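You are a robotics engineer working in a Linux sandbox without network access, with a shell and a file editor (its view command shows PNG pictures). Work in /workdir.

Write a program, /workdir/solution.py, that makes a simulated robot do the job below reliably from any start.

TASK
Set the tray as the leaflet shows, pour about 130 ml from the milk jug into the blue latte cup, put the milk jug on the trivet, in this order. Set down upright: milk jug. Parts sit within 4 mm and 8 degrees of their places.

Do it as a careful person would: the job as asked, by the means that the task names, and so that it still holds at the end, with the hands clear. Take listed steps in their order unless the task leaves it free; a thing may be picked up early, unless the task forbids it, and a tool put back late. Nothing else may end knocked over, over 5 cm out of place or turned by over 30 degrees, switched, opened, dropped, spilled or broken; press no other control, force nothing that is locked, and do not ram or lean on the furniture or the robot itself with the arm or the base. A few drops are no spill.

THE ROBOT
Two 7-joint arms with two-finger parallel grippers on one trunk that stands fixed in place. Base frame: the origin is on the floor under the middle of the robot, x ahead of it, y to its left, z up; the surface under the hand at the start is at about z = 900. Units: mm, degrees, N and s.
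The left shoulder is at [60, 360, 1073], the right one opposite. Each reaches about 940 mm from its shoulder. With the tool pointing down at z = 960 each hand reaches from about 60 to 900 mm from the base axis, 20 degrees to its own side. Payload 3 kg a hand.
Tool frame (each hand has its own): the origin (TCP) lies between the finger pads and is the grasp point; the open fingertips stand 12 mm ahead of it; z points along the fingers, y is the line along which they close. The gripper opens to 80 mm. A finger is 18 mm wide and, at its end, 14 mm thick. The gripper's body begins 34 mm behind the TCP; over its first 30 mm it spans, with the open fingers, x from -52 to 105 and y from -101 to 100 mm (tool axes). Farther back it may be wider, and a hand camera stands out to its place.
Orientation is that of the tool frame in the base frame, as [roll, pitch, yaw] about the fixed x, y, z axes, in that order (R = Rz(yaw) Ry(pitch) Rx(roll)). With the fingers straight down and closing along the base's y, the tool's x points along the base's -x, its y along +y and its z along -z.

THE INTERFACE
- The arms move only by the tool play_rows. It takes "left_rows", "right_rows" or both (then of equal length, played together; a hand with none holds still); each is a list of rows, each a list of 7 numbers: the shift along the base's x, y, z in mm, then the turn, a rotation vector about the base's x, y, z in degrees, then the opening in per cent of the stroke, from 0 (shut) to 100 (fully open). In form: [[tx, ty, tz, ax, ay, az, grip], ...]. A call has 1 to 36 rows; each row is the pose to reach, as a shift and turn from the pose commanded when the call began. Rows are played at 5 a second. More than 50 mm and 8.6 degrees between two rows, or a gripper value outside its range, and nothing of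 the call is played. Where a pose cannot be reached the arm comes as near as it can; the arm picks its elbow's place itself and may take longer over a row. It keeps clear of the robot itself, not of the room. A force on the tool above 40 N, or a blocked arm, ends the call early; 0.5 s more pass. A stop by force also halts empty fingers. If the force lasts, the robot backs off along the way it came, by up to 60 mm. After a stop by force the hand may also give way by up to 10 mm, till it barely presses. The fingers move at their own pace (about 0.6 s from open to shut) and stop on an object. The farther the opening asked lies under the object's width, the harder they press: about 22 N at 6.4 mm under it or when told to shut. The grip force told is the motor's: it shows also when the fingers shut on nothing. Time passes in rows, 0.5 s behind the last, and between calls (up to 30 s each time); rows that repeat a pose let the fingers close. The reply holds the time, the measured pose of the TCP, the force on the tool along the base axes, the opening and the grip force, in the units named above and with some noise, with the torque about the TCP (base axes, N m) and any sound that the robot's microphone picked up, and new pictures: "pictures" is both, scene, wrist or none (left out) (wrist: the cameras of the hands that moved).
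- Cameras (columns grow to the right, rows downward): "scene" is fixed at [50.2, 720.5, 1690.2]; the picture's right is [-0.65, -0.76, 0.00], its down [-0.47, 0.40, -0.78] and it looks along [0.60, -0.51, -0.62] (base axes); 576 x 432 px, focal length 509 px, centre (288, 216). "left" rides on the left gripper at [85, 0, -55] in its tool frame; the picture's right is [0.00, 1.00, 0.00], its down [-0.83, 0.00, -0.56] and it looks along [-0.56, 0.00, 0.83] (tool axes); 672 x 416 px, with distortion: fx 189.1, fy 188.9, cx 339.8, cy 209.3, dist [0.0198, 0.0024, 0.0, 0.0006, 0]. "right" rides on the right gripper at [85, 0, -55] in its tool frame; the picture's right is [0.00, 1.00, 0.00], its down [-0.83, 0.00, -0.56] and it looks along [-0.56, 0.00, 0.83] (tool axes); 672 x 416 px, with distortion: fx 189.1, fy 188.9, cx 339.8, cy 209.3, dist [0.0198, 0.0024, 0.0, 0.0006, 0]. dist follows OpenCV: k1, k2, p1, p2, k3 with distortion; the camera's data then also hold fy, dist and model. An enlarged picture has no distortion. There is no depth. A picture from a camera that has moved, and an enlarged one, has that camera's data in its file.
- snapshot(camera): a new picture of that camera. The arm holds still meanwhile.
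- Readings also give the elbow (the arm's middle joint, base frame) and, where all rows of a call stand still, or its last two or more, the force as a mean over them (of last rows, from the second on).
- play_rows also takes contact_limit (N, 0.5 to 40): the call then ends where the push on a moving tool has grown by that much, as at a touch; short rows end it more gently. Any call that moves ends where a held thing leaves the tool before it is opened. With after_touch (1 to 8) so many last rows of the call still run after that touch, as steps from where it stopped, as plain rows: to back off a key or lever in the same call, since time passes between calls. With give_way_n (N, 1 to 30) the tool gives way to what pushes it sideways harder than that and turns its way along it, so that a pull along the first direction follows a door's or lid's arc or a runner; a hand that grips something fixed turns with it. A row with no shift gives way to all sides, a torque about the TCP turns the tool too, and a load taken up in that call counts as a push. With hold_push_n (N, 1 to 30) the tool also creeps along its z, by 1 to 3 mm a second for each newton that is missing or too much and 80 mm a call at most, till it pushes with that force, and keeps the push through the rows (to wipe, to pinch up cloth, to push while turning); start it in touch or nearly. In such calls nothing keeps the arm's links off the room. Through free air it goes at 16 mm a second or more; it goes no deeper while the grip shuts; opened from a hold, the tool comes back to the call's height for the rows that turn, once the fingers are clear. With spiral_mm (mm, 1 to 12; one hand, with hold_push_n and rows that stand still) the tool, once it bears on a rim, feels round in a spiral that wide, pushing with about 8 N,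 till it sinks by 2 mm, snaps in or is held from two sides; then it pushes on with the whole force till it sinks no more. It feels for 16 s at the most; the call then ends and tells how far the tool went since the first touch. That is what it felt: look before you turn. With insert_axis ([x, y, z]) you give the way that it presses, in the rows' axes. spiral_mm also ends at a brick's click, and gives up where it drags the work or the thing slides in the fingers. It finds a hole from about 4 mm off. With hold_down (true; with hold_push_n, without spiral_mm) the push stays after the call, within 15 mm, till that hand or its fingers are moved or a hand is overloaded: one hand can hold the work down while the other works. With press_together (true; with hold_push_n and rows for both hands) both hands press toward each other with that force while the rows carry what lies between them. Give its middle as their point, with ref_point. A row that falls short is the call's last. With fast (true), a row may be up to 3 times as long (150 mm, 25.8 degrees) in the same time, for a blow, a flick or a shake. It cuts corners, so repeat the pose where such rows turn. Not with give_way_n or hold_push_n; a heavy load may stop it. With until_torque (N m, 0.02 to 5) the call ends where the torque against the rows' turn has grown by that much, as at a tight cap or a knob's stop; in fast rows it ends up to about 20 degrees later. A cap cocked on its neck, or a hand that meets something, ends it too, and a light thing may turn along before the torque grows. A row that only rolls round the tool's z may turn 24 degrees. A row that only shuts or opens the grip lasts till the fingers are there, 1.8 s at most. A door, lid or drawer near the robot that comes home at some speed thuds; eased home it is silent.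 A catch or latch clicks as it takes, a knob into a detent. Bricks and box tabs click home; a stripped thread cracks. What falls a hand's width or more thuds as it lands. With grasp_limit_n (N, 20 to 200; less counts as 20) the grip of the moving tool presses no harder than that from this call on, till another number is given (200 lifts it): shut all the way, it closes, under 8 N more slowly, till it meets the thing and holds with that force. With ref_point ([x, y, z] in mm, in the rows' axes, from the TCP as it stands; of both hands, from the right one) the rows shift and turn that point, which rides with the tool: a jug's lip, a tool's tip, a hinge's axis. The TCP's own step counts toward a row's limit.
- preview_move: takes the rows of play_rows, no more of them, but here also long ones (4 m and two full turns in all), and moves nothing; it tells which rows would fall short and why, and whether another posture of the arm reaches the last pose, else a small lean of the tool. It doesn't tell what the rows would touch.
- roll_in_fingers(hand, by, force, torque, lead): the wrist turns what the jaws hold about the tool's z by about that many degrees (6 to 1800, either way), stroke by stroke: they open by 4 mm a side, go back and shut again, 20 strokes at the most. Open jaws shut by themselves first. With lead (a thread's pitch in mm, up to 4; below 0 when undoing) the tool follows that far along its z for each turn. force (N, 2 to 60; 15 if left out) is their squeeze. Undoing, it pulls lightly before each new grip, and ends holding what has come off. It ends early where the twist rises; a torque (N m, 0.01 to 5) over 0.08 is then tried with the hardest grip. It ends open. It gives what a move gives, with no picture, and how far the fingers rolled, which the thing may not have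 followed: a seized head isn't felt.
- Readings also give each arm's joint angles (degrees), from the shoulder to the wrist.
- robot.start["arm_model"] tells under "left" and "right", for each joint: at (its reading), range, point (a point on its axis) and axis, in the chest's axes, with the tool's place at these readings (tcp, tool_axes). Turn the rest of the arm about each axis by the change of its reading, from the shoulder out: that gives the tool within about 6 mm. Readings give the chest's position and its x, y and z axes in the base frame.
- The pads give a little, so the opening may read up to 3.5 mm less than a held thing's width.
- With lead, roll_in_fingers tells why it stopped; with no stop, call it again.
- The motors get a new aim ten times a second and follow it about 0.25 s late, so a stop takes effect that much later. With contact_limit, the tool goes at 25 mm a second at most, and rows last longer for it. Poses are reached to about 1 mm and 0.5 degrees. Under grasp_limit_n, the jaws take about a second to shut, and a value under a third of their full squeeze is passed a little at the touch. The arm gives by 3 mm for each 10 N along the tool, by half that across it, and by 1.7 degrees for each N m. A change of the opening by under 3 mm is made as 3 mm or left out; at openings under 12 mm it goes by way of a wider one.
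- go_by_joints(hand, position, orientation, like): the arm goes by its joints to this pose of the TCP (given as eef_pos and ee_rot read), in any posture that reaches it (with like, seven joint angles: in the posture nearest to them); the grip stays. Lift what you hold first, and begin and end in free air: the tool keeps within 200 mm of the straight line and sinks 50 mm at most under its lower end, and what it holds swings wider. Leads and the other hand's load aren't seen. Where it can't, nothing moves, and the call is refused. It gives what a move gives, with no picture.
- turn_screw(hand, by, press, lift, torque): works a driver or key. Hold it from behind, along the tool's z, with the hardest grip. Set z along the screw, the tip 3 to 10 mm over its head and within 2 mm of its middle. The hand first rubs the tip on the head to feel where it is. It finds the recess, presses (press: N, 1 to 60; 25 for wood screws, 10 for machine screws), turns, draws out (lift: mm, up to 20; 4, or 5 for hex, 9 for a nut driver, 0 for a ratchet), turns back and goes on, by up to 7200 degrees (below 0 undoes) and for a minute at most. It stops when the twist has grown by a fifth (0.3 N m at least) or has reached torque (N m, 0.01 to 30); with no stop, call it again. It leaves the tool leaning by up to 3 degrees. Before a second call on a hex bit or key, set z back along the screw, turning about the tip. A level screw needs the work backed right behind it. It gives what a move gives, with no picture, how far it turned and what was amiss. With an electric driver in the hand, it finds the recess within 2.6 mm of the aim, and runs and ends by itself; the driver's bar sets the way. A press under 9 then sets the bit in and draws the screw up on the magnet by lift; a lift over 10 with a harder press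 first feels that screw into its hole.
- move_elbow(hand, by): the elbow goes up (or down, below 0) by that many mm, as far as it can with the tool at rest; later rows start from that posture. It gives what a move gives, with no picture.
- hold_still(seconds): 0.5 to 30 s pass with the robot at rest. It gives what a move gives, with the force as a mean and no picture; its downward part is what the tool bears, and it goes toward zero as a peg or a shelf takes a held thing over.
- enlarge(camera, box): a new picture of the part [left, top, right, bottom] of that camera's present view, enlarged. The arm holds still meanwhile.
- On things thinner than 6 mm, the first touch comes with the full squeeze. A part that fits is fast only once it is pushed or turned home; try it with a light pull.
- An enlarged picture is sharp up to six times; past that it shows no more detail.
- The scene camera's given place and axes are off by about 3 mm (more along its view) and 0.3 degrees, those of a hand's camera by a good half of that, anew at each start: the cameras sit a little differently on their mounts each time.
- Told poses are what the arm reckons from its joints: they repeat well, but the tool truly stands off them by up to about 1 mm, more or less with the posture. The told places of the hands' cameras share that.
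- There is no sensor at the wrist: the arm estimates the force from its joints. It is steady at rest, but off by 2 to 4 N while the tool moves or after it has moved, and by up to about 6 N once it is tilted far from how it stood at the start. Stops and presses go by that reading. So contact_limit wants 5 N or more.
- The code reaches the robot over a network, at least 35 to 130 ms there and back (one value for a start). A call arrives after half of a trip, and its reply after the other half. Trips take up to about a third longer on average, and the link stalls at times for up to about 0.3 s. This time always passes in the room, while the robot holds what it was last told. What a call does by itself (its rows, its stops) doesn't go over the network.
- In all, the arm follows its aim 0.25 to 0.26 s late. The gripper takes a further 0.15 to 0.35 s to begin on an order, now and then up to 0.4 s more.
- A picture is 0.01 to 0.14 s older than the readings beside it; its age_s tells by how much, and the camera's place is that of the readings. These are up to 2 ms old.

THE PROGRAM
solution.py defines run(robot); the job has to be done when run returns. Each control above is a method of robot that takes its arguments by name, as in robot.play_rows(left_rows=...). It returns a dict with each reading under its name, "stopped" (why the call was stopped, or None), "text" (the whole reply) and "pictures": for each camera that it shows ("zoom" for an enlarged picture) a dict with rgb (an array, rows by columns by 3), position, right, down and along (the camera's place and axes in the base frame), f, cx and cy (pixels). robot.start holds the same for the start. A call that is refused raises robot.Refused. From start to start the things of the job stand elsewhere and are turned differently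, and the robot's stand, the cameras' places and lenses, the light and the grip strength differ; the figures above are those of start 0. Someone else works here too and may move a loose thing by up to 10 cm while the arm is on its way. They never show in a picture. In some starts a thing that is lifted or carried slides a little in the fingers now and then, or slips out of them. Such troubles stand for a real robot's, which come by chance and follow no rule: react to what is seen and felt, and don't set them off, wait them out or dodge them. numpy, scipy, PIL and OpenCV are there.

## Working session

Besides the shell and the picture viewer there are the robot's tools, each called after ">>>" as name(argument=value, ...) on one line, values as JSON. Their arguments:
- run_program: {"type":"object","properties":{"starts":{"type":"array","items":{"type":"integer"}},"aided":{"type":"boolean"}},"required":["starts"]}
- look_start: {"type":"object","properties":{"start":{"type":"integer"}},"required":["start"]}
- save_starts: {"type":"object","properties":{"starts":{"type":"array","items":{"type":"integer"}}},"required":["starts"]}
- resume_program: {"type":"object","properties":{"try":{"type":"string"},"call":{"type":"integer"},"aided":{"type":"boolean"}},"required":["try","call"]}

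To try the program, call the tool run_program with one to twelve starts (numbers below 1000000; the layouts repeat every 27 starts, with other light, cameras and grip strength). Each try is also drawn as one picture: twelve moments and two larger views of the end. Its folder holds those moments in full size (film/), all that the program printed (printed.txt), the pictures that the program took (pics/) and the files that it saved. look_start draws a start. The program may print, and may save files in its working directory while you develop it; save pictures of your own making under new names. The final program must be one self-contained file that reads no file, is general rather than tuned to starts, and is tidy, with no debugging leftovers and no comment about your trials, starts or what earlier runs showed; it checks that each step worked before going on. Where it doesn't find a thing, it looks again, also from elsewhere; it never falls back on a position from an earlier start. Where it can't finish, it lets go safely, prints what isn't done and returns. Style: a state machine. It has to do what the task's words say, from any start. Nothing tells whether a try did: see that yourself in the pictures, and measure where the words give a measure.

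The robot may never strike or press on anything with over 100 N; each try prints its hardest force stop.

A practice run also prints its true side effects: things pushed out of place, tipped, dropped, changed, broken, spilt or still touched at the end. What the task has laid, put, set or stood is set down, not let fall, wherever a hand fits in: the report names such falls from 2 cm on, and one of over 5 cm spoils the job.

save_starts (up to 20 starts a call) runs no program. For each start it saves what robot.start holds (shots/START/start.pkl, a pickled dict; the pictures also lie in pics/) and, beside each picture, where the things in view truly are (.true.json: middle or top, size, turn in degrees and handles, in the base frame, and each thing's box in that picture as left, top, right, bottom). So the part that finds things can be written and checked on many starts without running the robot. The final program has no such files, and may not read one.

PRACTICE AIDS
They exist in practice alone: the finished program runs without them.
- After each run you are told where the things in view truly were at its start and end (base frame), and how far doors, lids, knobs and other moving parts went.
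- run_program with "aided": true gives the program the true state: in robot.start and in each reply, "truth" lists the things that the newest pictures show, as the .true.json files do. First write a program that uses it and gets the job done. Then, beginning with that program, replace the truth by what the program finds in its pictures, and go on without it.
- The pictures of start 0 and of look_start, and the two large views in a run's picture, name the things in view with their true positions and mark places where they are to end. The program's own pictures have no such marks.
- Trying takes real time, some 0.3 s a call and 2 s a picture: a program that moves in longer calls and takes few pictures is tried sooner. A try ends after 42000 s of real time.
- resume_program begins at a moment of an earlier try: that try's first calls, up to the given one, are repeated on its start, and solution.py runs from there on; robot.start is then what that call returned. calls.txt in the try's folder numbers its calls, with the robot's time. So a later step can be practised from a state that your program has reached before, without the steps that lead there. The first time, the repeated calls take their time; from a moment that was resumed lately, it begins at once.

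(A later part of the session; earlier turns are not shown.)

View /workdir/tmp/sheet_scene0.png

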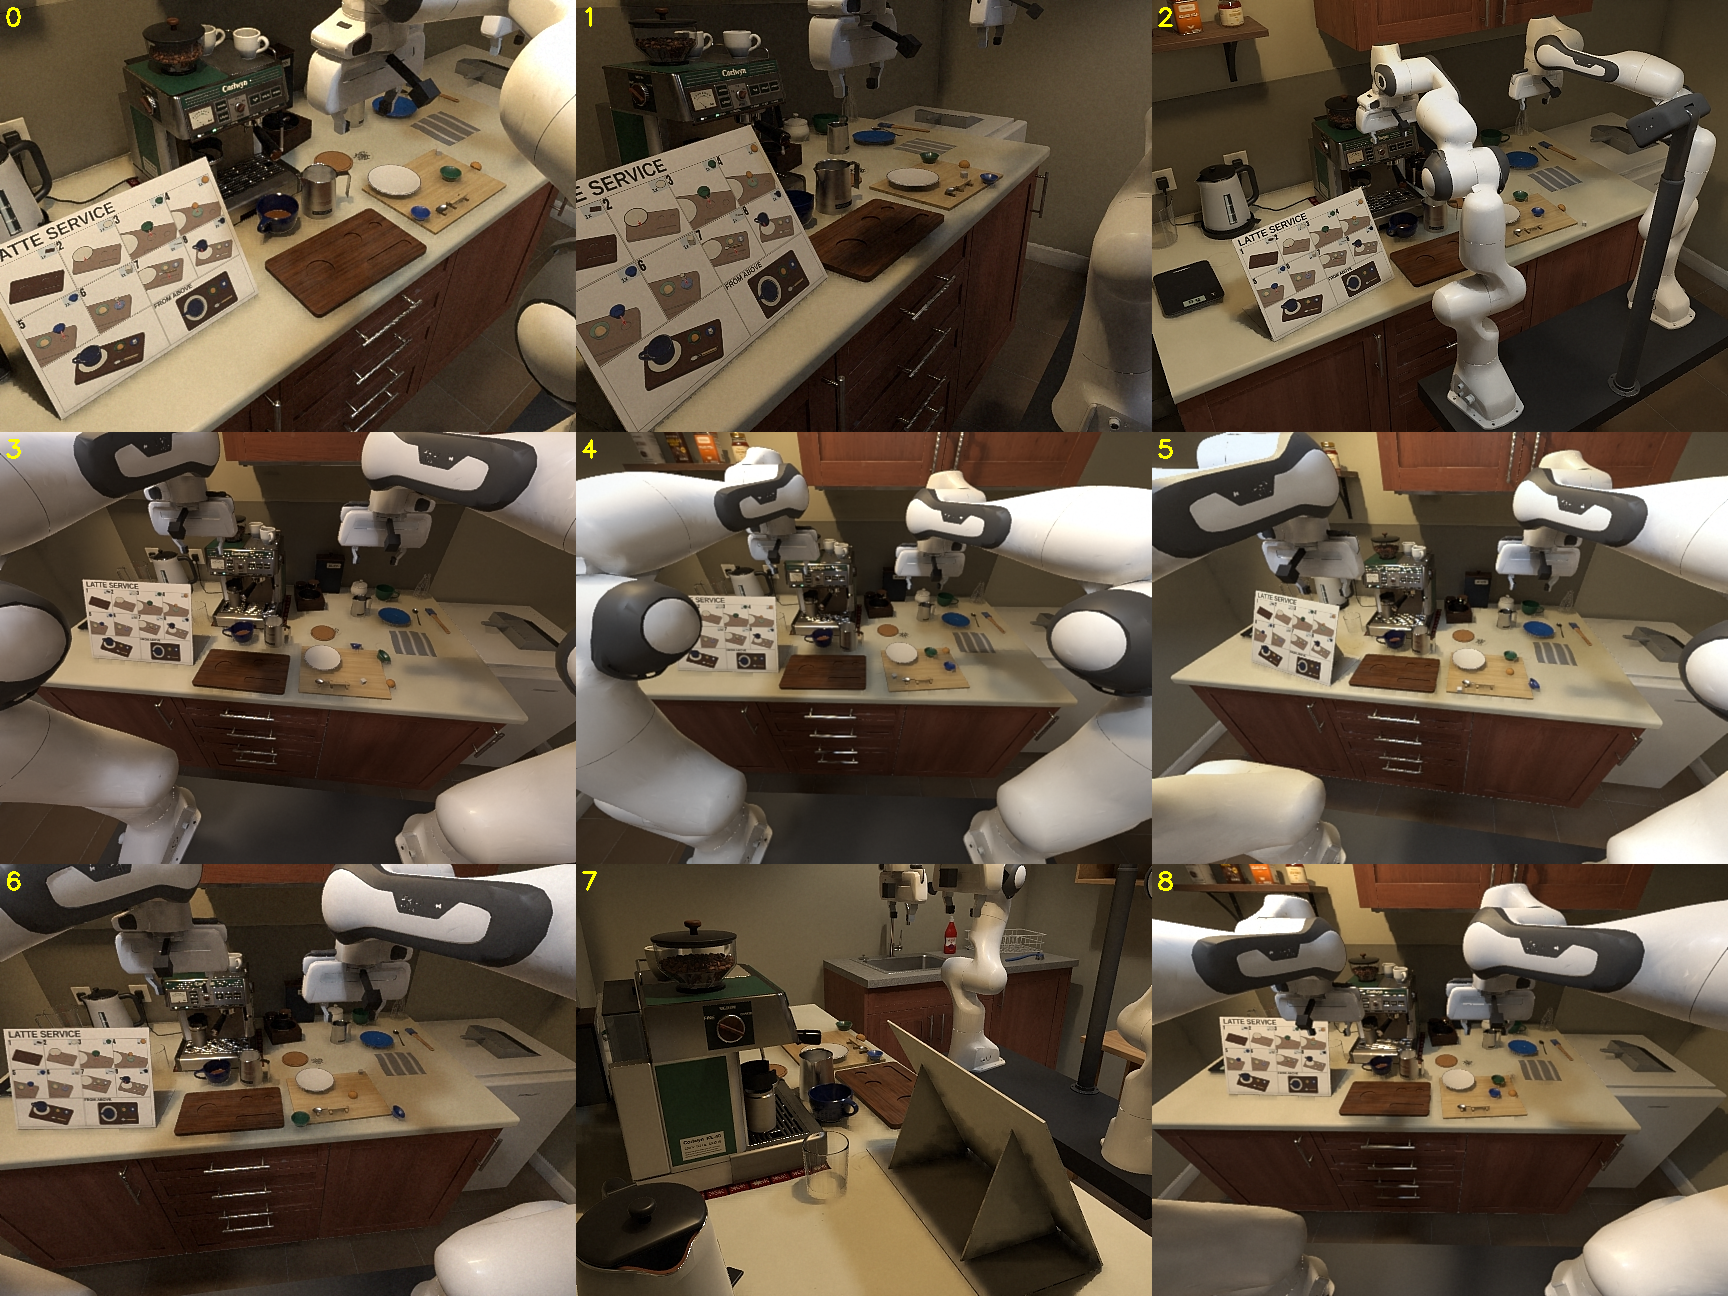

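View /workdir/tmp/sheet_scene1.png

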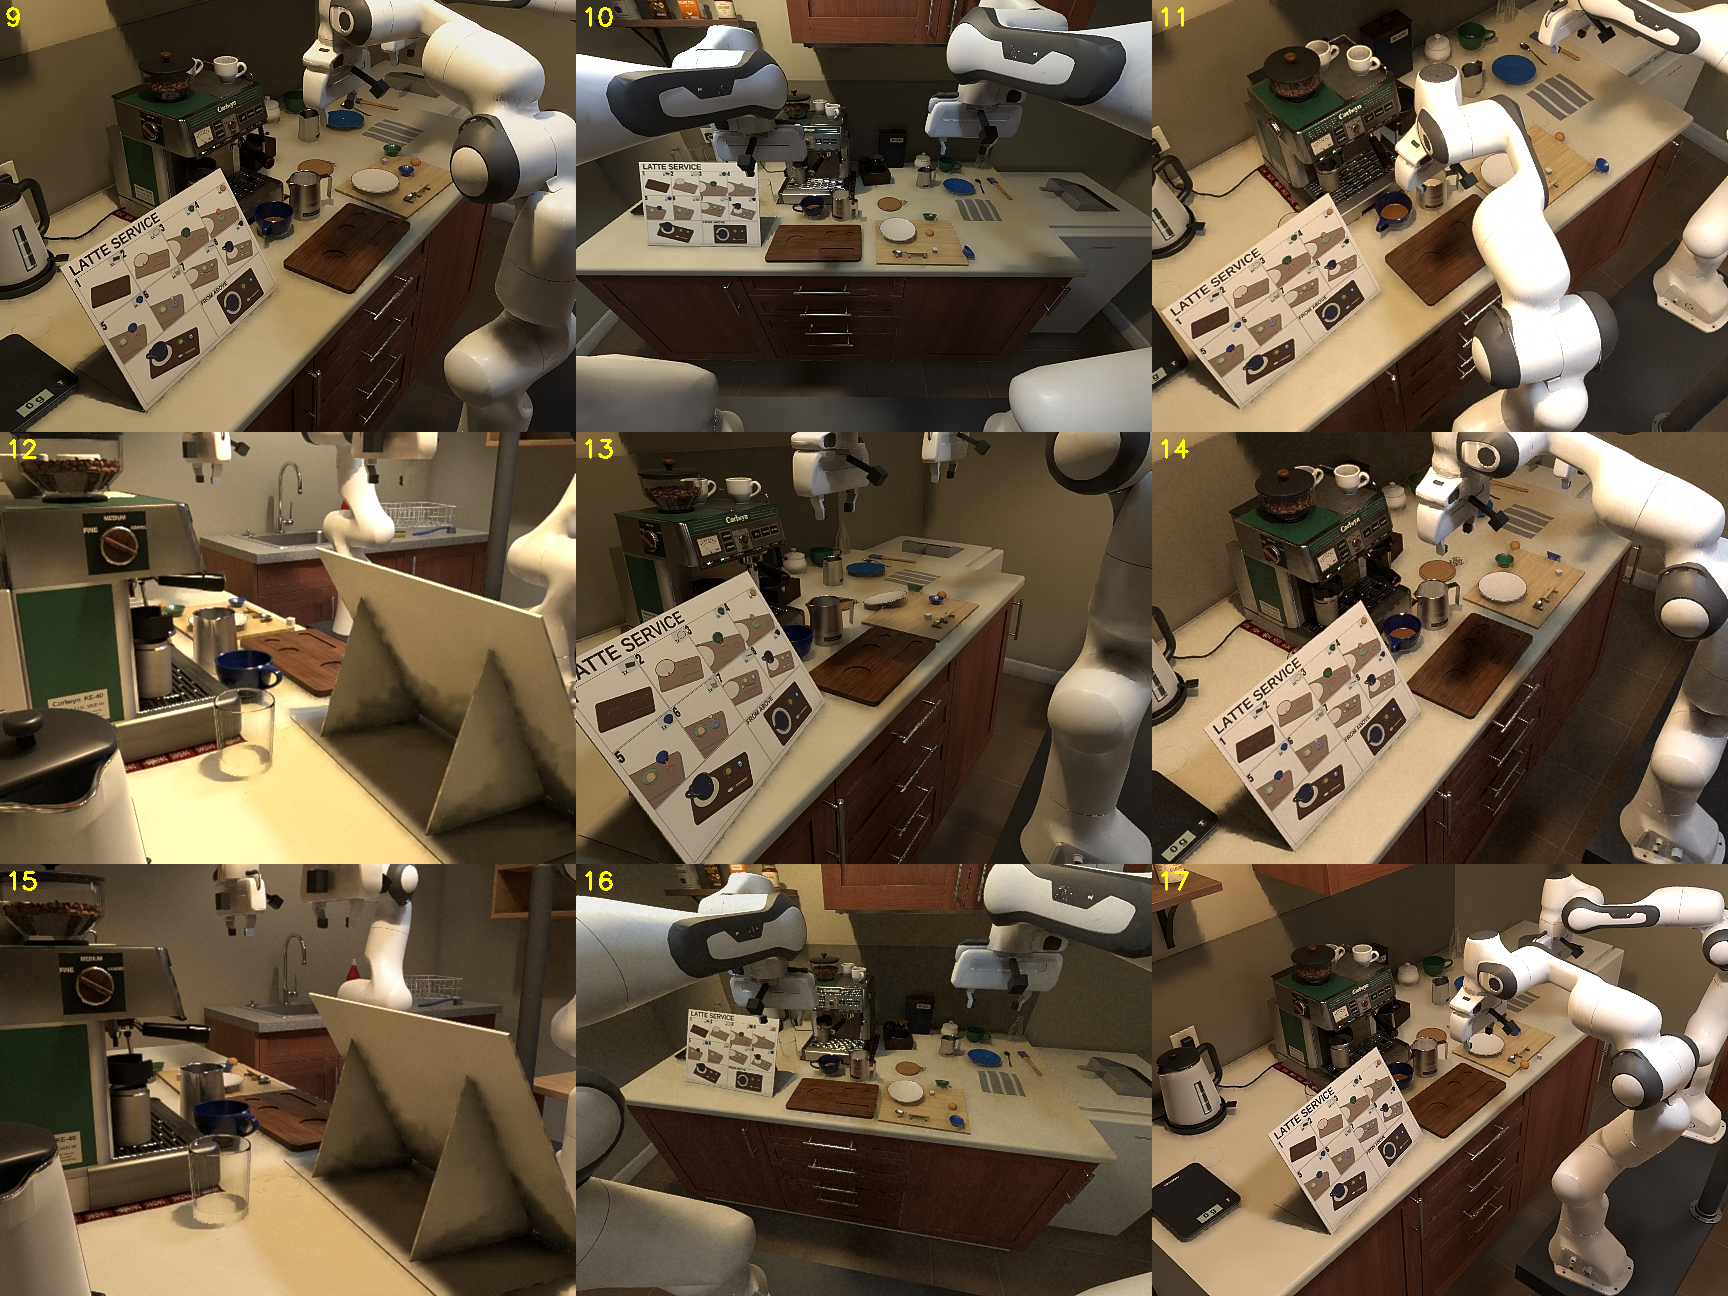

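View /workdir/tmp/sheet_scene2.png

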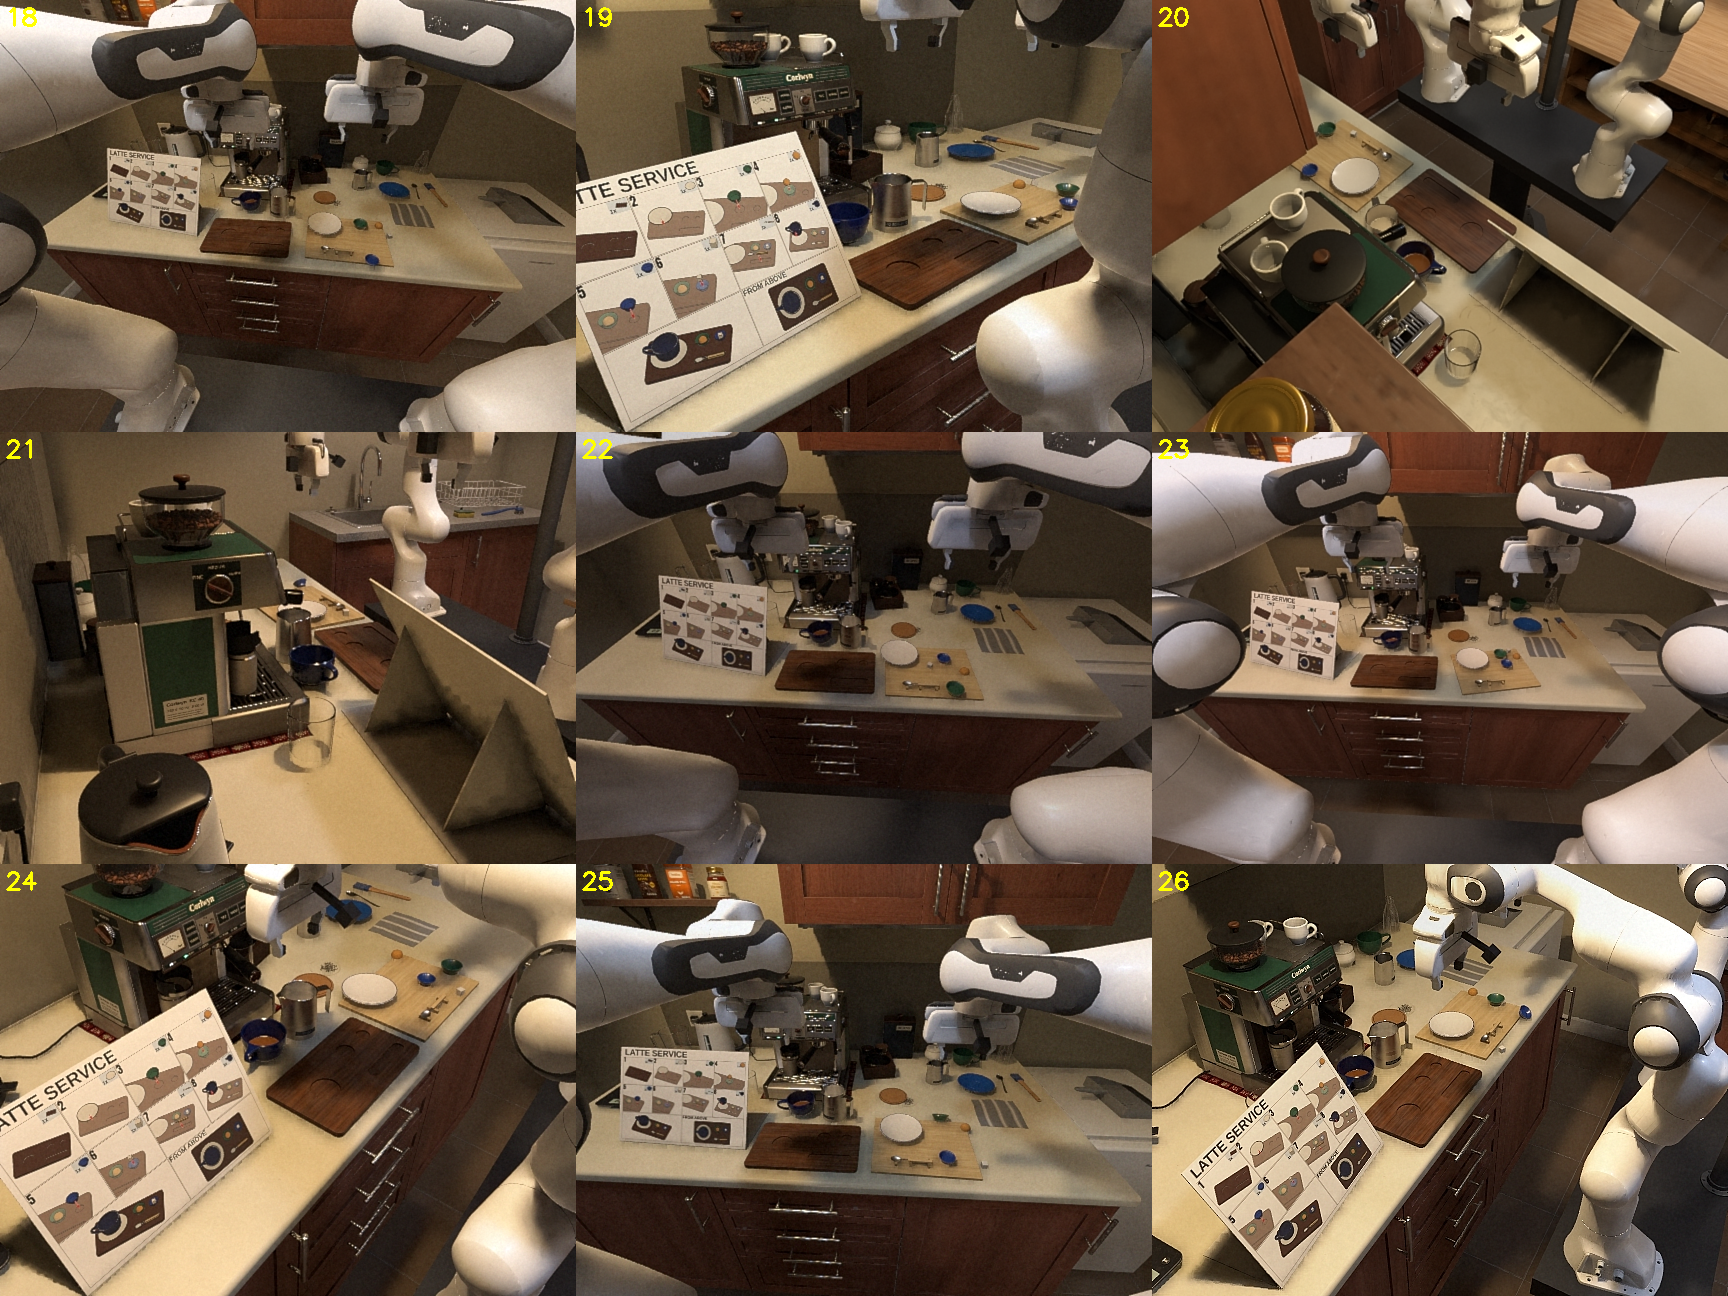

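```bash
cd /workdir; cat > tmp/tab.py <<'E'
import json,numpy as np
names=['serving board','blue latte cup','milk jug','trivet','latte saucer','latte spoon','biscuit dish','sugar dish','almond biscuit','sugar lump','crockery board']
print(names)
for s in range(27):
    T={}
    for cam in ['scene','left','right']:
        for t in json.load(open(f'shots/{s}/pics/000_{cam}.true.json'))['things']: T[t['name']]=t
    o=f'{s:2d} '
    for n in names:
        if n in T:
            t=T[n]; c=t['centre']
            o+=f"|{c[0]:.0f},{c[1]:.0f}"
            if n in('serving board','blue latte cup','milk jug','latte spoon','crockery board'): o+=f" y{t['yaw']:.0f}"
            if n in('latte saucer','biscuit dish','sugar dish','almond biscuit','sugar lump'): o+=f",{c[2]:.0f}"
            if t['tilt']: o+=f" T{t['tilt']}"
        else: o+='|-'
    print(o, [k for k in T if k not in names and 'size' in T[k]])
E
python3 tmp/tab.py
cat > solution.py <<'E'
import numpy as np, cv2, pickle
def run(robot):
    for i,box in enumerate([[0,150,270,420],[0,190,140,330],[100,150,240,290],[0,290,140,420],[130,230,270,350],[245,150,365,240],[350,130,520,240],[255,200,435,325]]):
        r=robot.enlarge(camera='scene',box=box)
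        print(r['text'], {k:(v.shape if k=='rgb' else v) for k,v in r['pictures']['zoom'].items()})
    r=robot.enlarge(camera='left',box=[360,160,600,310])
    print(r['text'], {k:(v.shape if k=='rgb' else v) for k,v in r['pictures']['zoom'].items()})
    print([a for a in dir(robot) if not a.startswith('_')])
E
```

```text
['serving board', 'blue latte cup', 'milk jug', 'trivet', 'latte saucer', 'latte spoon', 'biscuit dish', 'sugar dish', 'almond biscuit', 'sugar lump', 'crockery board']
 0 |594,74 y-93|776,134 y110|765,-13 y-118|898,-185|707,-218,920|553,-261 y-90|632,-361,921|577,-161,919|615,-464,916 T38|725,-440,918|635,-302 y-90 []
 1 |551,275 y-90|726,334 y110|710,179 y-104|808,24|624,-42,920|502,-64 y-95|672,-238,921|459,-162,919|567,-254,920|531,-165,918|- []
 2 |445,214 y-92|626,284 y110|615,136 y-118|719,-27|534,-75,920|412,-100 y-93|599,-217,921|476,-200,919|462,-306,917 T47|347,-308,908 T90|- []
 3 |485,225 y-92|666,290 y104|666,127 y-113|747,-74|560,-66,920|440,-97 y-90|596,-301,918 T27|652,-205,915 T30|466,-304,915 T27|461,-206,918|- []
 4 |545,176 y-89|725,233 y106|715,86 y-118|856,-96|648,-140,920|493,-185 y-85|656,-269,921|569,-327,919|680,-346,920|514,-99,918|- []
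 5 |600,262 y-90|776,334 y110|765,186 y-118|908,8|696,-21,920|556,-58 y-90|740,-196,921|584,-263,915 T31|645,-186,920|522,8,918|639,-98 y-90 []
 6 |605,110 y-90|776,184 y110|765,36 y-118|893,-134|712,-182,920|558,-206 y-87|521,-103,921|525,-414,915 T28|624,-300,920|753,-368,918|- []
 7 |593,64 y-89|776,134 y110|765,-14 y-118|847,-198|668,-223,920|548,-255 y-90|512,-449,921|540,-151,919|500,-334,915 T30|622,-409,918|630,-295 y-90 []
 8 |605,210 y-90|776,284 y110|765,136 y-118|882,-23|706,-70,920|546,-118 y-86|706,-237,921|623,-209,919|630,-283,920|752,-312,912 T27|631,-152 y-86 []
 9 |539,60 y-87|726,134 y110|715,-14 y-118|836,-227|630,-227,920|508,-250 y-94|685,-439,921|588,-343,919|594,-421,920|673,-367,918|- []
10 |594,177 y-89|776,234 y110|765,86 y-118|855,-115|649,-128,920|528,-158 y-91|738,-270,918 T24|537,-361,916 T36|639,-251,920|545,-249,918|610,-199 y-91 []
11 |505,110 y-90|676,184 y110|665,36 y-118|794,-143|593,-165,920|473,-198 y-89|646,-293,921|427,-400,915 T27|589,-406,915 T25|514,-269,918|- []
12 |588,218 y-92|776,312 y108|765,136 y-118|846,-63|668,-73,920|548,-105 y-90|722,-225,921|546,-231,919|727,-296,920|511,-9,918|630,-145 y-90 []
13 |545,198 y-88|726,284 y110|715,136 y-118|845,-76|713,-155,917 T15|498,-105 y-90|689,-309,918 T25|576,-231,919|584,-294,920|544,-103,918|- []
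14 |594,280 y-88|776,334 y110|765,186 y-118|888,3|673,-11,920|553,-43 y-90|735,-132,921|628,-245,916 T38|754,-234,920|575,-175,918|635,-83 y-90 []
15 |555,60 y-90|726,134 y110|715,-13 y-118|856,-192|612,-214,920|491,-239 y-93|681,-457,917 T22|526,-356,919|474,-430,920|655,-324,918|570,-284 y-93 []
16 |655,260 y-90|825,343 y108|814,181 y-113|911,-15|710,-9,920|589,-36 y-92|795,-156,918 T25|578,-184,919|659,-182,920|725,-112,918|- []
17 |601,210 y-90|776,284 y110|765,136 y-118|888,-24|687,-75,920|568,-110 y-88|761,-269,921|659,-220,919|519,-78,915 T30|511,-158,908 T90|651,-148 y-88 ['service leaflet']
18 |539,232 y-88|726,284 y110|714,125 y-112|857,-71|633,-65,920|495,-109 y-91|647,-210,921|458,-225,919|655,-288,920|607,-323,908 T90|- []
19 |495,112 y-87|676,184 y110|665,36 y-118|759,-155|568,-173,920|448,-205 y-90|502,-398,921|450,-318,919|616,-362,920|603,-413,912 T29|- []
20 |600,172 y-91|776,234 y110|765,86 y-118|897,-123|681,-119,920|563,-156 y-88|609,-334,921|754,-236,919|695,-357,915 T29|563,-263,918|646,-193 y-88 []
21 |536,216 y-90|724,286 y103|715,137 y-118|833,-70|606,-72,920|490,-116 y-84|684,-224,921|510,-318,916 T44|629,-306,916 T38|491,-31,918|576,-148 y-84 []
22 |505,160 y-90|676,234 y110|665,86 y-118|765,-124|592,-92,920|443,-154 y-90|429,-259,921|572,-251,919|516,-315,920|539,-198,918|- []
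23 |605,210 y-90|776,284 y110|765,136 y-118|889,-49|681,-101,920|550,-159 y-79|720,-227,921|655,-242,919|716,-300,920|755,-272,918|638,-183 y-79 []
24 |497,107 y-90|672,183 y104|665,36 y-118|752,-122|608,-166,920|448,-205 y-90|493,-397,921|518,-301,919|645,-377,920|427,-312,918|- []
25 |555,210 y-90|726,284 y110|715,136 y-118|851,-70|635,-87,920|499,-109 y-92|704,-228,919 T31|515,-214,919|660,-304,920|507,-322,908 T90|- []
26 |591,231 y-91|776,284 y110|768,128 y-114|881,-46|675,-81,920|555,-112 y-90|618,-284,921|510,-265,916 T40|712,-305,920|496,-62,908 T90|637,-153 y-90 []
```

>>> run_program(starts=[0], aided=true)

```text
start 0: the program ran to its end; ended at 1 s after 9 calls; force stops 0; side effects: none; picture: runs/004_start0/film.png
truly, at the start (base frame, mm): serving board middle [594.0, 74.0, 908.0], turned -93.0 degrees; latte saucer middle [707.0, -218.0, 920.0], turned 81.0 degrees; blue latte cup middle [776.0, 134.0, 932.0], turned 110.0 degrees; biscuit dish middle [632.0, -361.0, 921.0], turned 99.0 degrees; sugar dish middle [577.0, -161.0, 919.0], turned -8.0 degrees; almond biscuit middle [615.0, -464.0, 916.0], turned -100.0 degrees; sugar lump middle [725.0, -440.0, 918.0], turned -141.0 degrees; latte spoon middle [553.0, -261.0, 923.0], turned -90.0 degrees; milk jug middle [765.0, -13.0, 955.0], turned -118.0 degrees; trivet middle [898.0, -185.0, 904.0], turned -176.0 degrees; crockery board middle [635.0, -302.0, 909.0], turned -90.0 degrees; power button middle [902.0, 174.0, 1192.0], slid to -0.0 (shut 0.0, open 2.0); dose dial middle [893.0, 131.0, 1176.0], turned to 60.0 degrees (shut 0.0, open 60.0); grind button middle [896.0, 174.0, 1168.0], slid to -0.0 (shut 0.0, open 2.0)
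truly, at the end (base frame, mm): serving board middle [594.0, 74.0, 908.0], turned -93.0 degrees; latte saucer middle [707.0, -218.0, 920.0], turned 81.0 degrees; blue latte cup middle [776.0, 134.0, 932.0], turned 110.0 degrees; biscuit dish middle [632.0, -361.0, 921.0], turned 99.0 degrees; sugar dish middle [577.0, -161.0, 919.0], turned -8.0 degrees; almond biscuit middle [615.0, -464.0, 916.0], turned -100.0 degrees; sugar lump middle [725.0, -440.0, 918.0], turned -141.0 degrees; latte spoon middle [553.0, -261.0, 923.0], turned -90.0 degrees; milk jug middle [765.0, -13.0, 955.0], turned -118.0 degrees; trivet middle [898.0, -185.0, 904.0], turned -176.0 degrees; crockery board middle [635.0, -302.0, 909.0], turned -90.0 degrees; power button middle [902.0, 174.0, 1192.0], slid to -0.0 (shut 0.0, open 2.0); dose dial middle [893.0, 131.0, 1176.0], turned to 60.0 degrees (shut 0.0, open 60.0); grind button middle [896.0, 174.0, 1168.0], slid to -0.0 (shut 0.0, open 2.0)
truly, parts that move: power button slides from 0 (shut) to 2 (open) mm: -0 at the start, -0 to -0 on the way, -0 at the end; dose dial turns from 0 (shut) to 60 (open) degrees: 60 at the start, 60 to 60 on the way, 60 at the end; grind button slides from 0 (shut) to 2 (open) mm: -0 at the start, -0 to -0 on the way, -0 at the end
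05.6, 'age_s': 0.019, 'rgb': (432, 576, 3)}
3.09 times; it has an f, cx and cy of its own {'position': array([  50.2,  720.5, 1690.2]), 'right': array([-0.6488, -0.7609,  0.    ]), 'down': array([-0.4742,  0.4043, -0.7821]), 'along': array([ 0.5951, -0.5074, -0.6232]), 'f': 1570.8, 'cx': 888.7, 'cy': 80.2, 'age_s': 0.022, 'rgb': (432, 576, 3)}
3.09 times; it has an f, cx and cy of its own {'position': array([  50.2,  720.5, 1690.2]), 'right': array([-0.6488, -0.7609,  0.    ]), 'down': array([-0.4742,  0.4043, -0.7821]), 'along': array([ 0.5951, -0.5074, -0.6232]), 'f': 1570.8, 'cx': 652.1, 'cy': 203.7, 'age_s': 0.015, 'rgb': (432, 576, 3)}
3.32 times; it has an f, cx and cy of its own {'position': array([  50.2,  720.5, 1690.2]), 'right': array([-0.6488, -0.7609,  0.    ]), 'down': array([-0.4742,  0.4043, -0.7821]), 'along': array([ 0.5951, -0.5074, -0.6232]), 'f': 1691.6, 'cx': 957.0, 'cy': -245.9, 'age_s': 0.018, 'rgb': (432, 576, 3)}
3.60 times; it has an f, cx and cy of its own {'position': array([  50.2,  720.5, 1690.2]), 'right': array([-0.6488, -0.7609,  0.    ]), 'down': array([-0.4742,  0.4043, -0.7821]), 'along': array([ 0.5951, -0.5074, -0.6232]), 'f': 1832.6, 'cx': 604.8, 'cy': -50.4, 'age_s': 0.045, 'rgb': (432, 576, 3)}
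4.80 times; it has an f, cx and cy of its own {'position': array([  50.2,  720.5, 1690.2]), 'right': array([-0.6488, -0.7609,  0.    ]), 'down': array([-0.4742,  0.4043, -0.7821]), 'along': array([ 0.5951, -0.5074, -0.6232]), 'f': 2443.4, 'cx': 206.4, 'cy': 316.8, 'age_s': 0.038, 'rgb': (432, 576, 3)}
3.39 times; it has an f, cx and cy of its own {'position': array([  50.2,  720.5, 1690.2]), 'right': array([-0.6488, -0.7609,  0.    ]), 'down': array([-0.4742,  0.4043, -0.7821]), 'along': array([ 0.5951, -0.5074, -0.6232]), 'f': 1724.8, 'cx': -210.1, 'cy': 321.0, 'age_s': 0.041, 'rgb': (432, 576, 3)}
3.20 times; it has an f, cx and cy of its own {'position': array([  50.2,  720.5, 1690.2]), 'right': array([-0.6488, -0.7609,  0.    ]), 'down': array([-0.4742,  0.4043, -0.7821]), 'along': array([ 0.5951, -0.5074, -0.6232]), 'f': 1629.0, 'cx': 105.6, 'cy': 67.2, 'age_s': 0.044, 'rgb': (432, 576, 3)}
2.78 times; it has an f, cx and cy of its own {'position': array([ 401.1,  196.1, 1397.7]), 'right': array([-2.0e-04,  1.0e+00,  1.5e-03]), 'down': array([ 8.269e-01, -6.000e-04,  5.625e-01]), 'along': array([ 0.5625,  0.0013, -0.8269]), 'f': 526.4, 'cx': -38.7, 'cy': 136.9, 'age_s': 0.022, 'rgb': (416, 672, 3)}
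['Refused', 'start']
```

```bash
cd /workdir; ls -R runs/004_start0; cat runs/004_start0/calls.txt; python3 - <<'E'
import cv2,numpy as np,glob
fs=sorted(glob.glob('runs/004_start0/pics/*zoom*.png'))
ims=[cv2.resize(cv2.imread(f),(576,432)) for f in fs]
cv2.imwrite('tmp/a.png',np.vstack([np.hstack(ims[i*3:i*3+3]) for i in range(3)]))
E
```

```text
runs/004_start0:
calls.txt
film
film.png
pics
printed.txt
solution.py

runs/004_start0/film:
00_0s.png
01_0s.png
02_0s.png
03_0s.png
04_0s.png
05_0s.png
06_1s.png
07_1s.png
08_1s.png
09_1s.png
10_1s.png
11_1s.png

runs/004_start0/pics:
000_left.json
000_left.png
000_right.json
000_right.png
000_scene.json
000_scene.png
001_zoom.json
001_zoom.png
002_zoom.json
002_zoom.png
003_zoom.json
003_zoom.png
004_zoom.json
004_zoom.png
005_zoom.json
005_zoom.png
006_zoom.json
006_zoom.png
007_zoom.json
007_zoom.png
008_zoom.json
008_zoom.png
009_zoom.json
009_zoom.png
1 0.1 s enlarge
2 0.1 s enlarge
3 0.2 s enlarge
4 0.2 s enlarge
5 0.3 s enlarge
6 0.4 s enlarge
7 0.4 s enlarge
8 0.5 s enlarge
9 0.6 s enlarge
```

View /workdir/tmp/a.png

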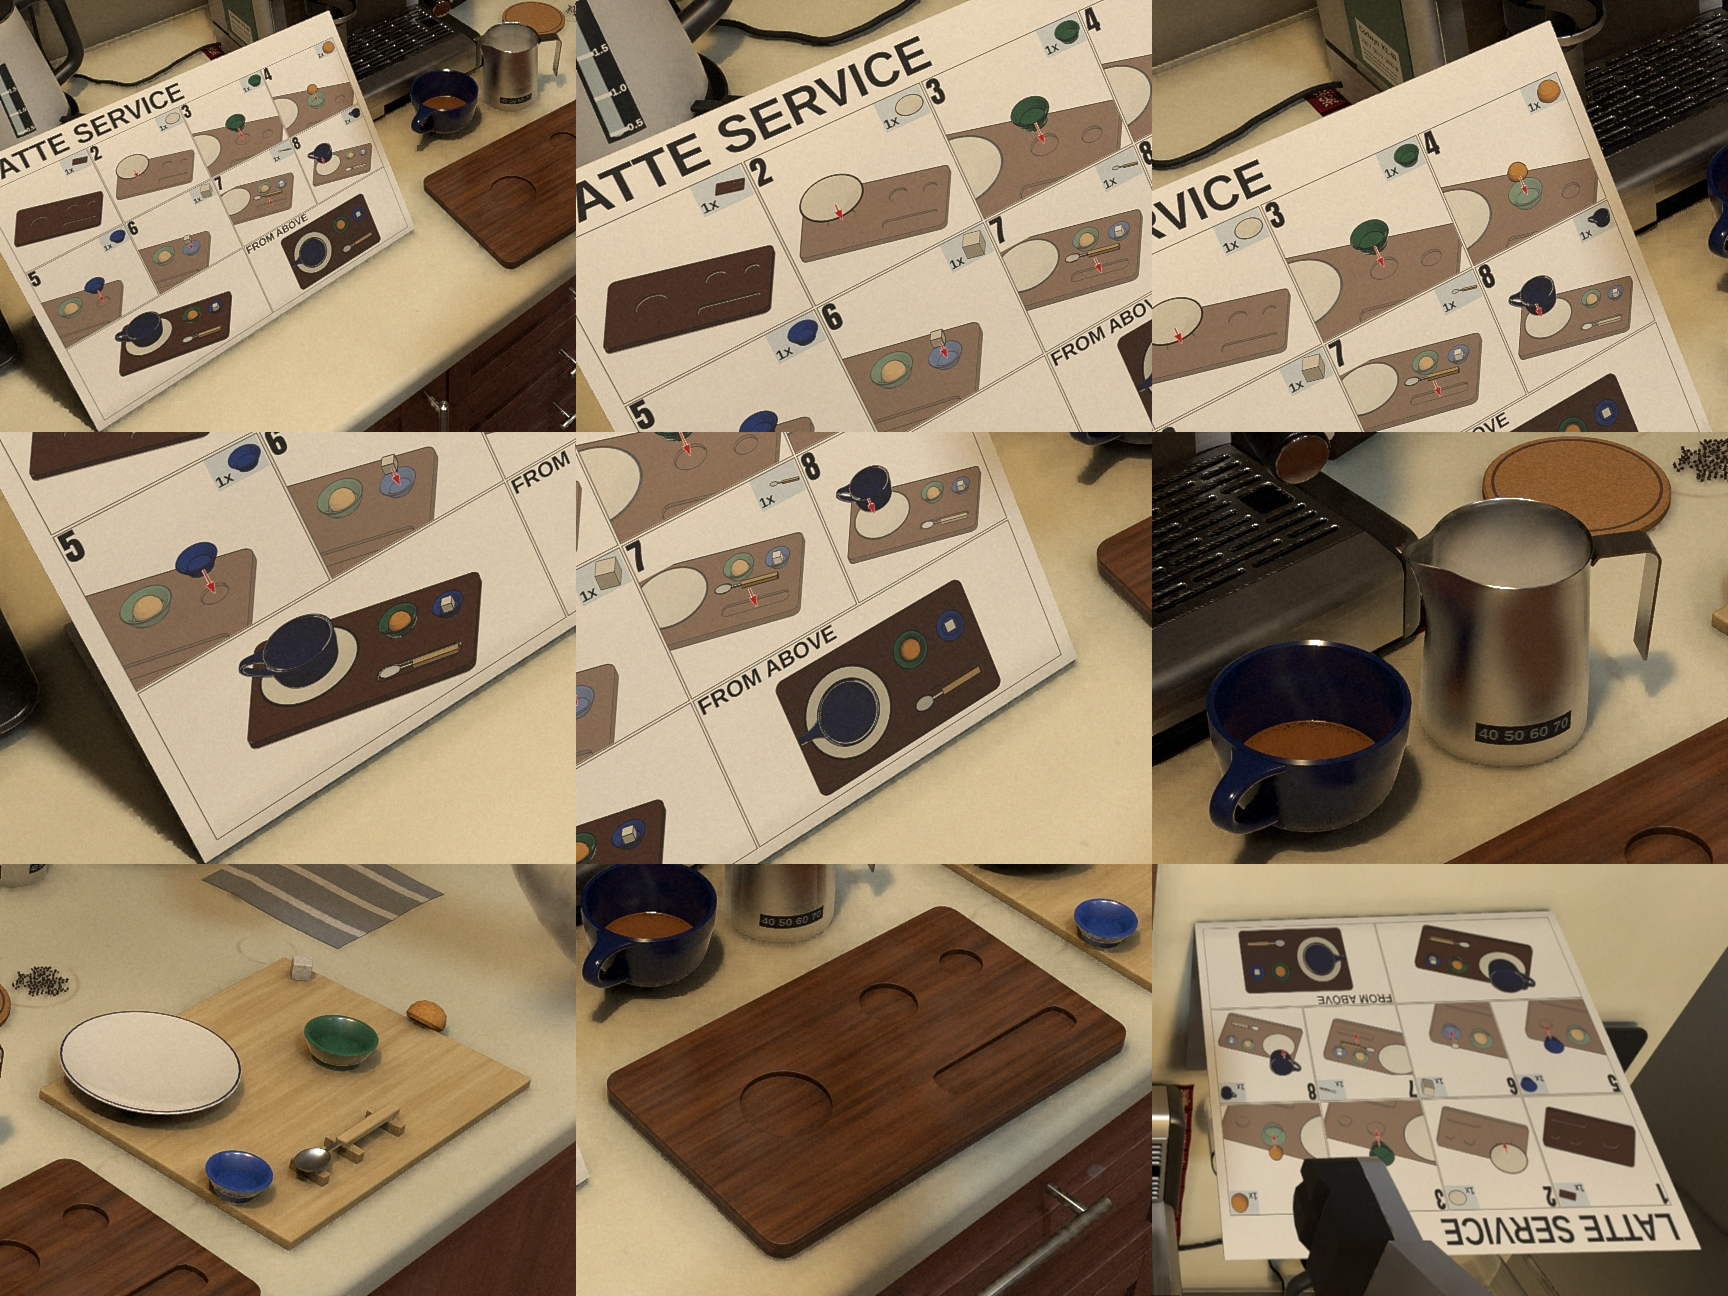

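```bash
cd /workdir; mkdir -p dev
cat > dev/lib0.py <<'E'
import numpy as np, cv2, pickle, json
from scipy.spatial.transform import Rotation as Rot
A=lambda *a: np.array(a if len(a)>1 else a[0],float)
def rx(d): return Rot.from_euler('x',d,degrees=True).as_matrix()
def ry(d): return Rot.from_euler('y',d,degrees=True).as_matrix()
def rz(d): return Rot.from_euler('z',d,degrees=True).as_matrix()
def rv(v): return Rot.from_rotvec(v,degrees=True).as_matrix()
def unit(v): return A(v)/np.linalg.norm(v)
DOWN=np.diag([-1.,1,-1])
def tool(yaw=0,tilt=0,roll=0):
    "heading yaw; tilt>0 leans the fingertips toward the heading; roll about tool z"
    return rz(yaw)@ry(-tilt)@DOWN@rz(roll)
class Bot:
    def __init__(s,robot):
        s.r=robot; s.last=robot.start; s.grip={h:robot.start[h+'_opening']/0.8 for h in('left','right')}; s.log=[]; s.T={}
        s.up(robot.start)
    def up(s,r):
        if 'left_eef_pos' in r or 'right_eef_pos' in r: s.last={**s.last,**r}
        tr=r.get('truth')
        if tr:
            for t in (tr['things'] if isinstance(tr,dict) else tr): s.T[t['name']]=t
        return r
    def pose(s,h): return A(s.last[h+'_eef_pos']),Rot.from_euler('xyz',s.last[h+'_ee_rot'],degrees=True).as_matrix()
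    def rows(s,h,p,R,v=40,w=7,g=None,smooth=True):
        p0,R0=s.pose(h); d=A(p)-p0; a=Rot.from_matrix(R@R0.T).as_rotvec(degrees=True) if R is not None else np.zeros(3)
        k=1.2 if smooth else 1
        n=max(1,int(np.ceil(k*max(np.linalg.norm(d)/v,np.linalg.norm(a)/w))))
        u=np.arange(1,n+1)/n
        if smooth: u=0.6*u+0.4*(3*u*u-2*u**3)
        return [[*(d*t),*(a*t),s.grip[h]] for t in u]
    def move(s,h,p,R=None,v=40,w=7,g=None,show=False,**kw):
        if g is not None: s.grip[h]=g/0.8
        for _ in range(6):
            rows=s.rows(h,p,R,v,w,smooth='contact_limit' not in kw)
            r=s.up(s.r.play_rows(**{h+'_rows':[[float(x) for x in q] for q in rows[:36]]},**kw))
            if len(rows)<=36 or r['stopped']: break
        q,Q=s.pose(h); e=np.linalg.norm(q-A(p)); ea=0 if R is None else np.degrees(Rot.from_matrix(R@Q.T).magnitude())
        if show or r['stopped'] or e>2 or ea>1: print('move',h,np.round(p,1),'err %.1f %.1f'%(e,ea),r['stopped'],s.st(h))
        return r
    def st(s,h): return f"t={s.last['time_s']} p={s.last[h+'_eef_pos']} r={s.last[h+'_ee_rot']} F={s.last[h+'_contact_force']} M={s.last[h+'_moment']} o={s.last[h+'_opening']} g={s.last[h+'_grip_force']} q={s.last[h+'_joint angles']}"
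    def jaw(s,h,mm,n=2,**kw):
        s.grip[h]=mm/0.8
        r=s.up(s.r.play_rows(**{h+'_rows':[[0,0,0,0,0,0,s.grip[h]]]*n},**kw)); return r
    def joints(s,h,p,R,like=None):
        kw={} if like is None else {'like':[float(x) for x in like]}
        return s.up(s.r.go_by_joints(hand=h,position=[float(x) for x in p],orientation=[float(x) for x in Rot.from_matrix(R).as_euler('xyz',degrees=True)],**kw))
    def campose(s,h):
        if h=='scene':
            c=s.r.start['pictures']['scene']; return c['position'],np.array([c['right'],c['down'],c['along']]),c
        p,R=s.pose(h); C=np.array([[0,1,0],[-0.827,0,-0.562],[-0.562,0,0.827]])
        return p+R@A(85,0,-55),C@R.T,s.r.start['pictures'][h]
    def snap(s,h,tag=''):
        r=s.up(s.r.snapshot(camera=h)); return s.keep(r['pictures'][h],h,tag,r)
    def keep(s,pic,h,tag,r):
        s.log.append(dict(pic=pic,hand=h,tag=tag,truth=r.get('truth'),state={k:v for k,v in s.last.items() if k not in('pictures','truth','text','arm_model')})); return pic
    def zoom(s,h,P,half,tag=''):
        c,M,k=s.campose(h); q=M@(A(P)-c); x,y=q[0]/q[2],q[1]/q[2]; r2=x*x+y*y
        d=k.get('dist',[0,0]); g=1+d[0]*r2+d[1]*r2*r2
        H,W=k['rgb'].shape[:2]
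        u,v=k['cx']+k['f']*x*g,k['cy']+k['f']*y*g; hh=min(H/2,max(H/12,k['f']*half/q[2]*np.sqrt(1+r2))); hw=hh*W/H
        u=np.clip(u,hw,W-hw); v=np.clip(v,hh,H-hh)
        r=s.up(s.r.enlarge(camera=h,box=[int(u-hw),int(v-hh),int(u+hw),int(v+hh)]))
        return s.keep(r['pictures']['zoom'],h,tag,r)
    def view(s,h,P,R,back=60,up=0):
        "put the tool so that P is under/before the camera"
        pass
    def save(s): pickle.dump(s.log,open('log.pkl','wb'))
def run(robot):
    b=Bot(robot)
    try: main(b)
    finally: b.save()
E
cat > dev/mk.sh <<'E'
#!/bin/bash
cat /workdir/dev/lib0.py /workdir/dev/$1 > /workdir/solution.py
E
chmod +x dev/mk.sh
cat > dev/e1.py <<'E'
def main(b):
    T=dict(b.T); C=lambda n:A(T[n]['centre'])
    print(type(b.r.start['truth']))
    b.move('left',(450,330,1300),tool())
    for n,half in [('latte saucer',85),('biscuit dish',40),('sugar dish',35),('almond biscuit',30),('sugar lump',25),('latte spoon',50)]:
        c=C(n)
        b.move('right',c+A(60,0,140),tool(),show=True); b.zoom('right',c,half,n+' top')
        b.move('right',c+A(-110,0,90),tool()); b.zoom('right',c,half,n+' side')
    b.snap('right','wide')
    c=C('trivet'); b.move('right',(760,-185,1100),tool()); b.zoom('right',c,70,'trivet')
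    b.snap('right','wide')
    b.move('right',(450,-330,1200),tool())
    c=C('serving board')
    b.move('left',c+A(70,0,260),tool(),show=True); b.zoom('left',c,130,'tray top'); b.snap('left','wide')
    b.zoom('left',c+A(0,80,0),70,'tray l');b.zoom('left',c+A(0,-80,0),80,'tray r')
    b.zoom('left',C('milk jug'),80,'jug'); b.zoom('left',C('blue latte cup'),70,'cup')
    b.move('left',c+A(-100,0,130),tool(),show=True); b.zoom('left',c,130,'tray side'); b.snap('left','wide')
    b.zoom('left',C('milk jug'),80,'jug'); b.zoom('left',C('blue latte cup'),70,'cup')
    b.move('left',c+A(-60,0,260),tool())
    b.move('left',(500,420,1300),tool())
    # leaflet
    b.move('left',(470,470,1180),tool(),show=True); b.snap('left','wide')
E
dev/mk.sh e1.py
```

```text
(no output)
```

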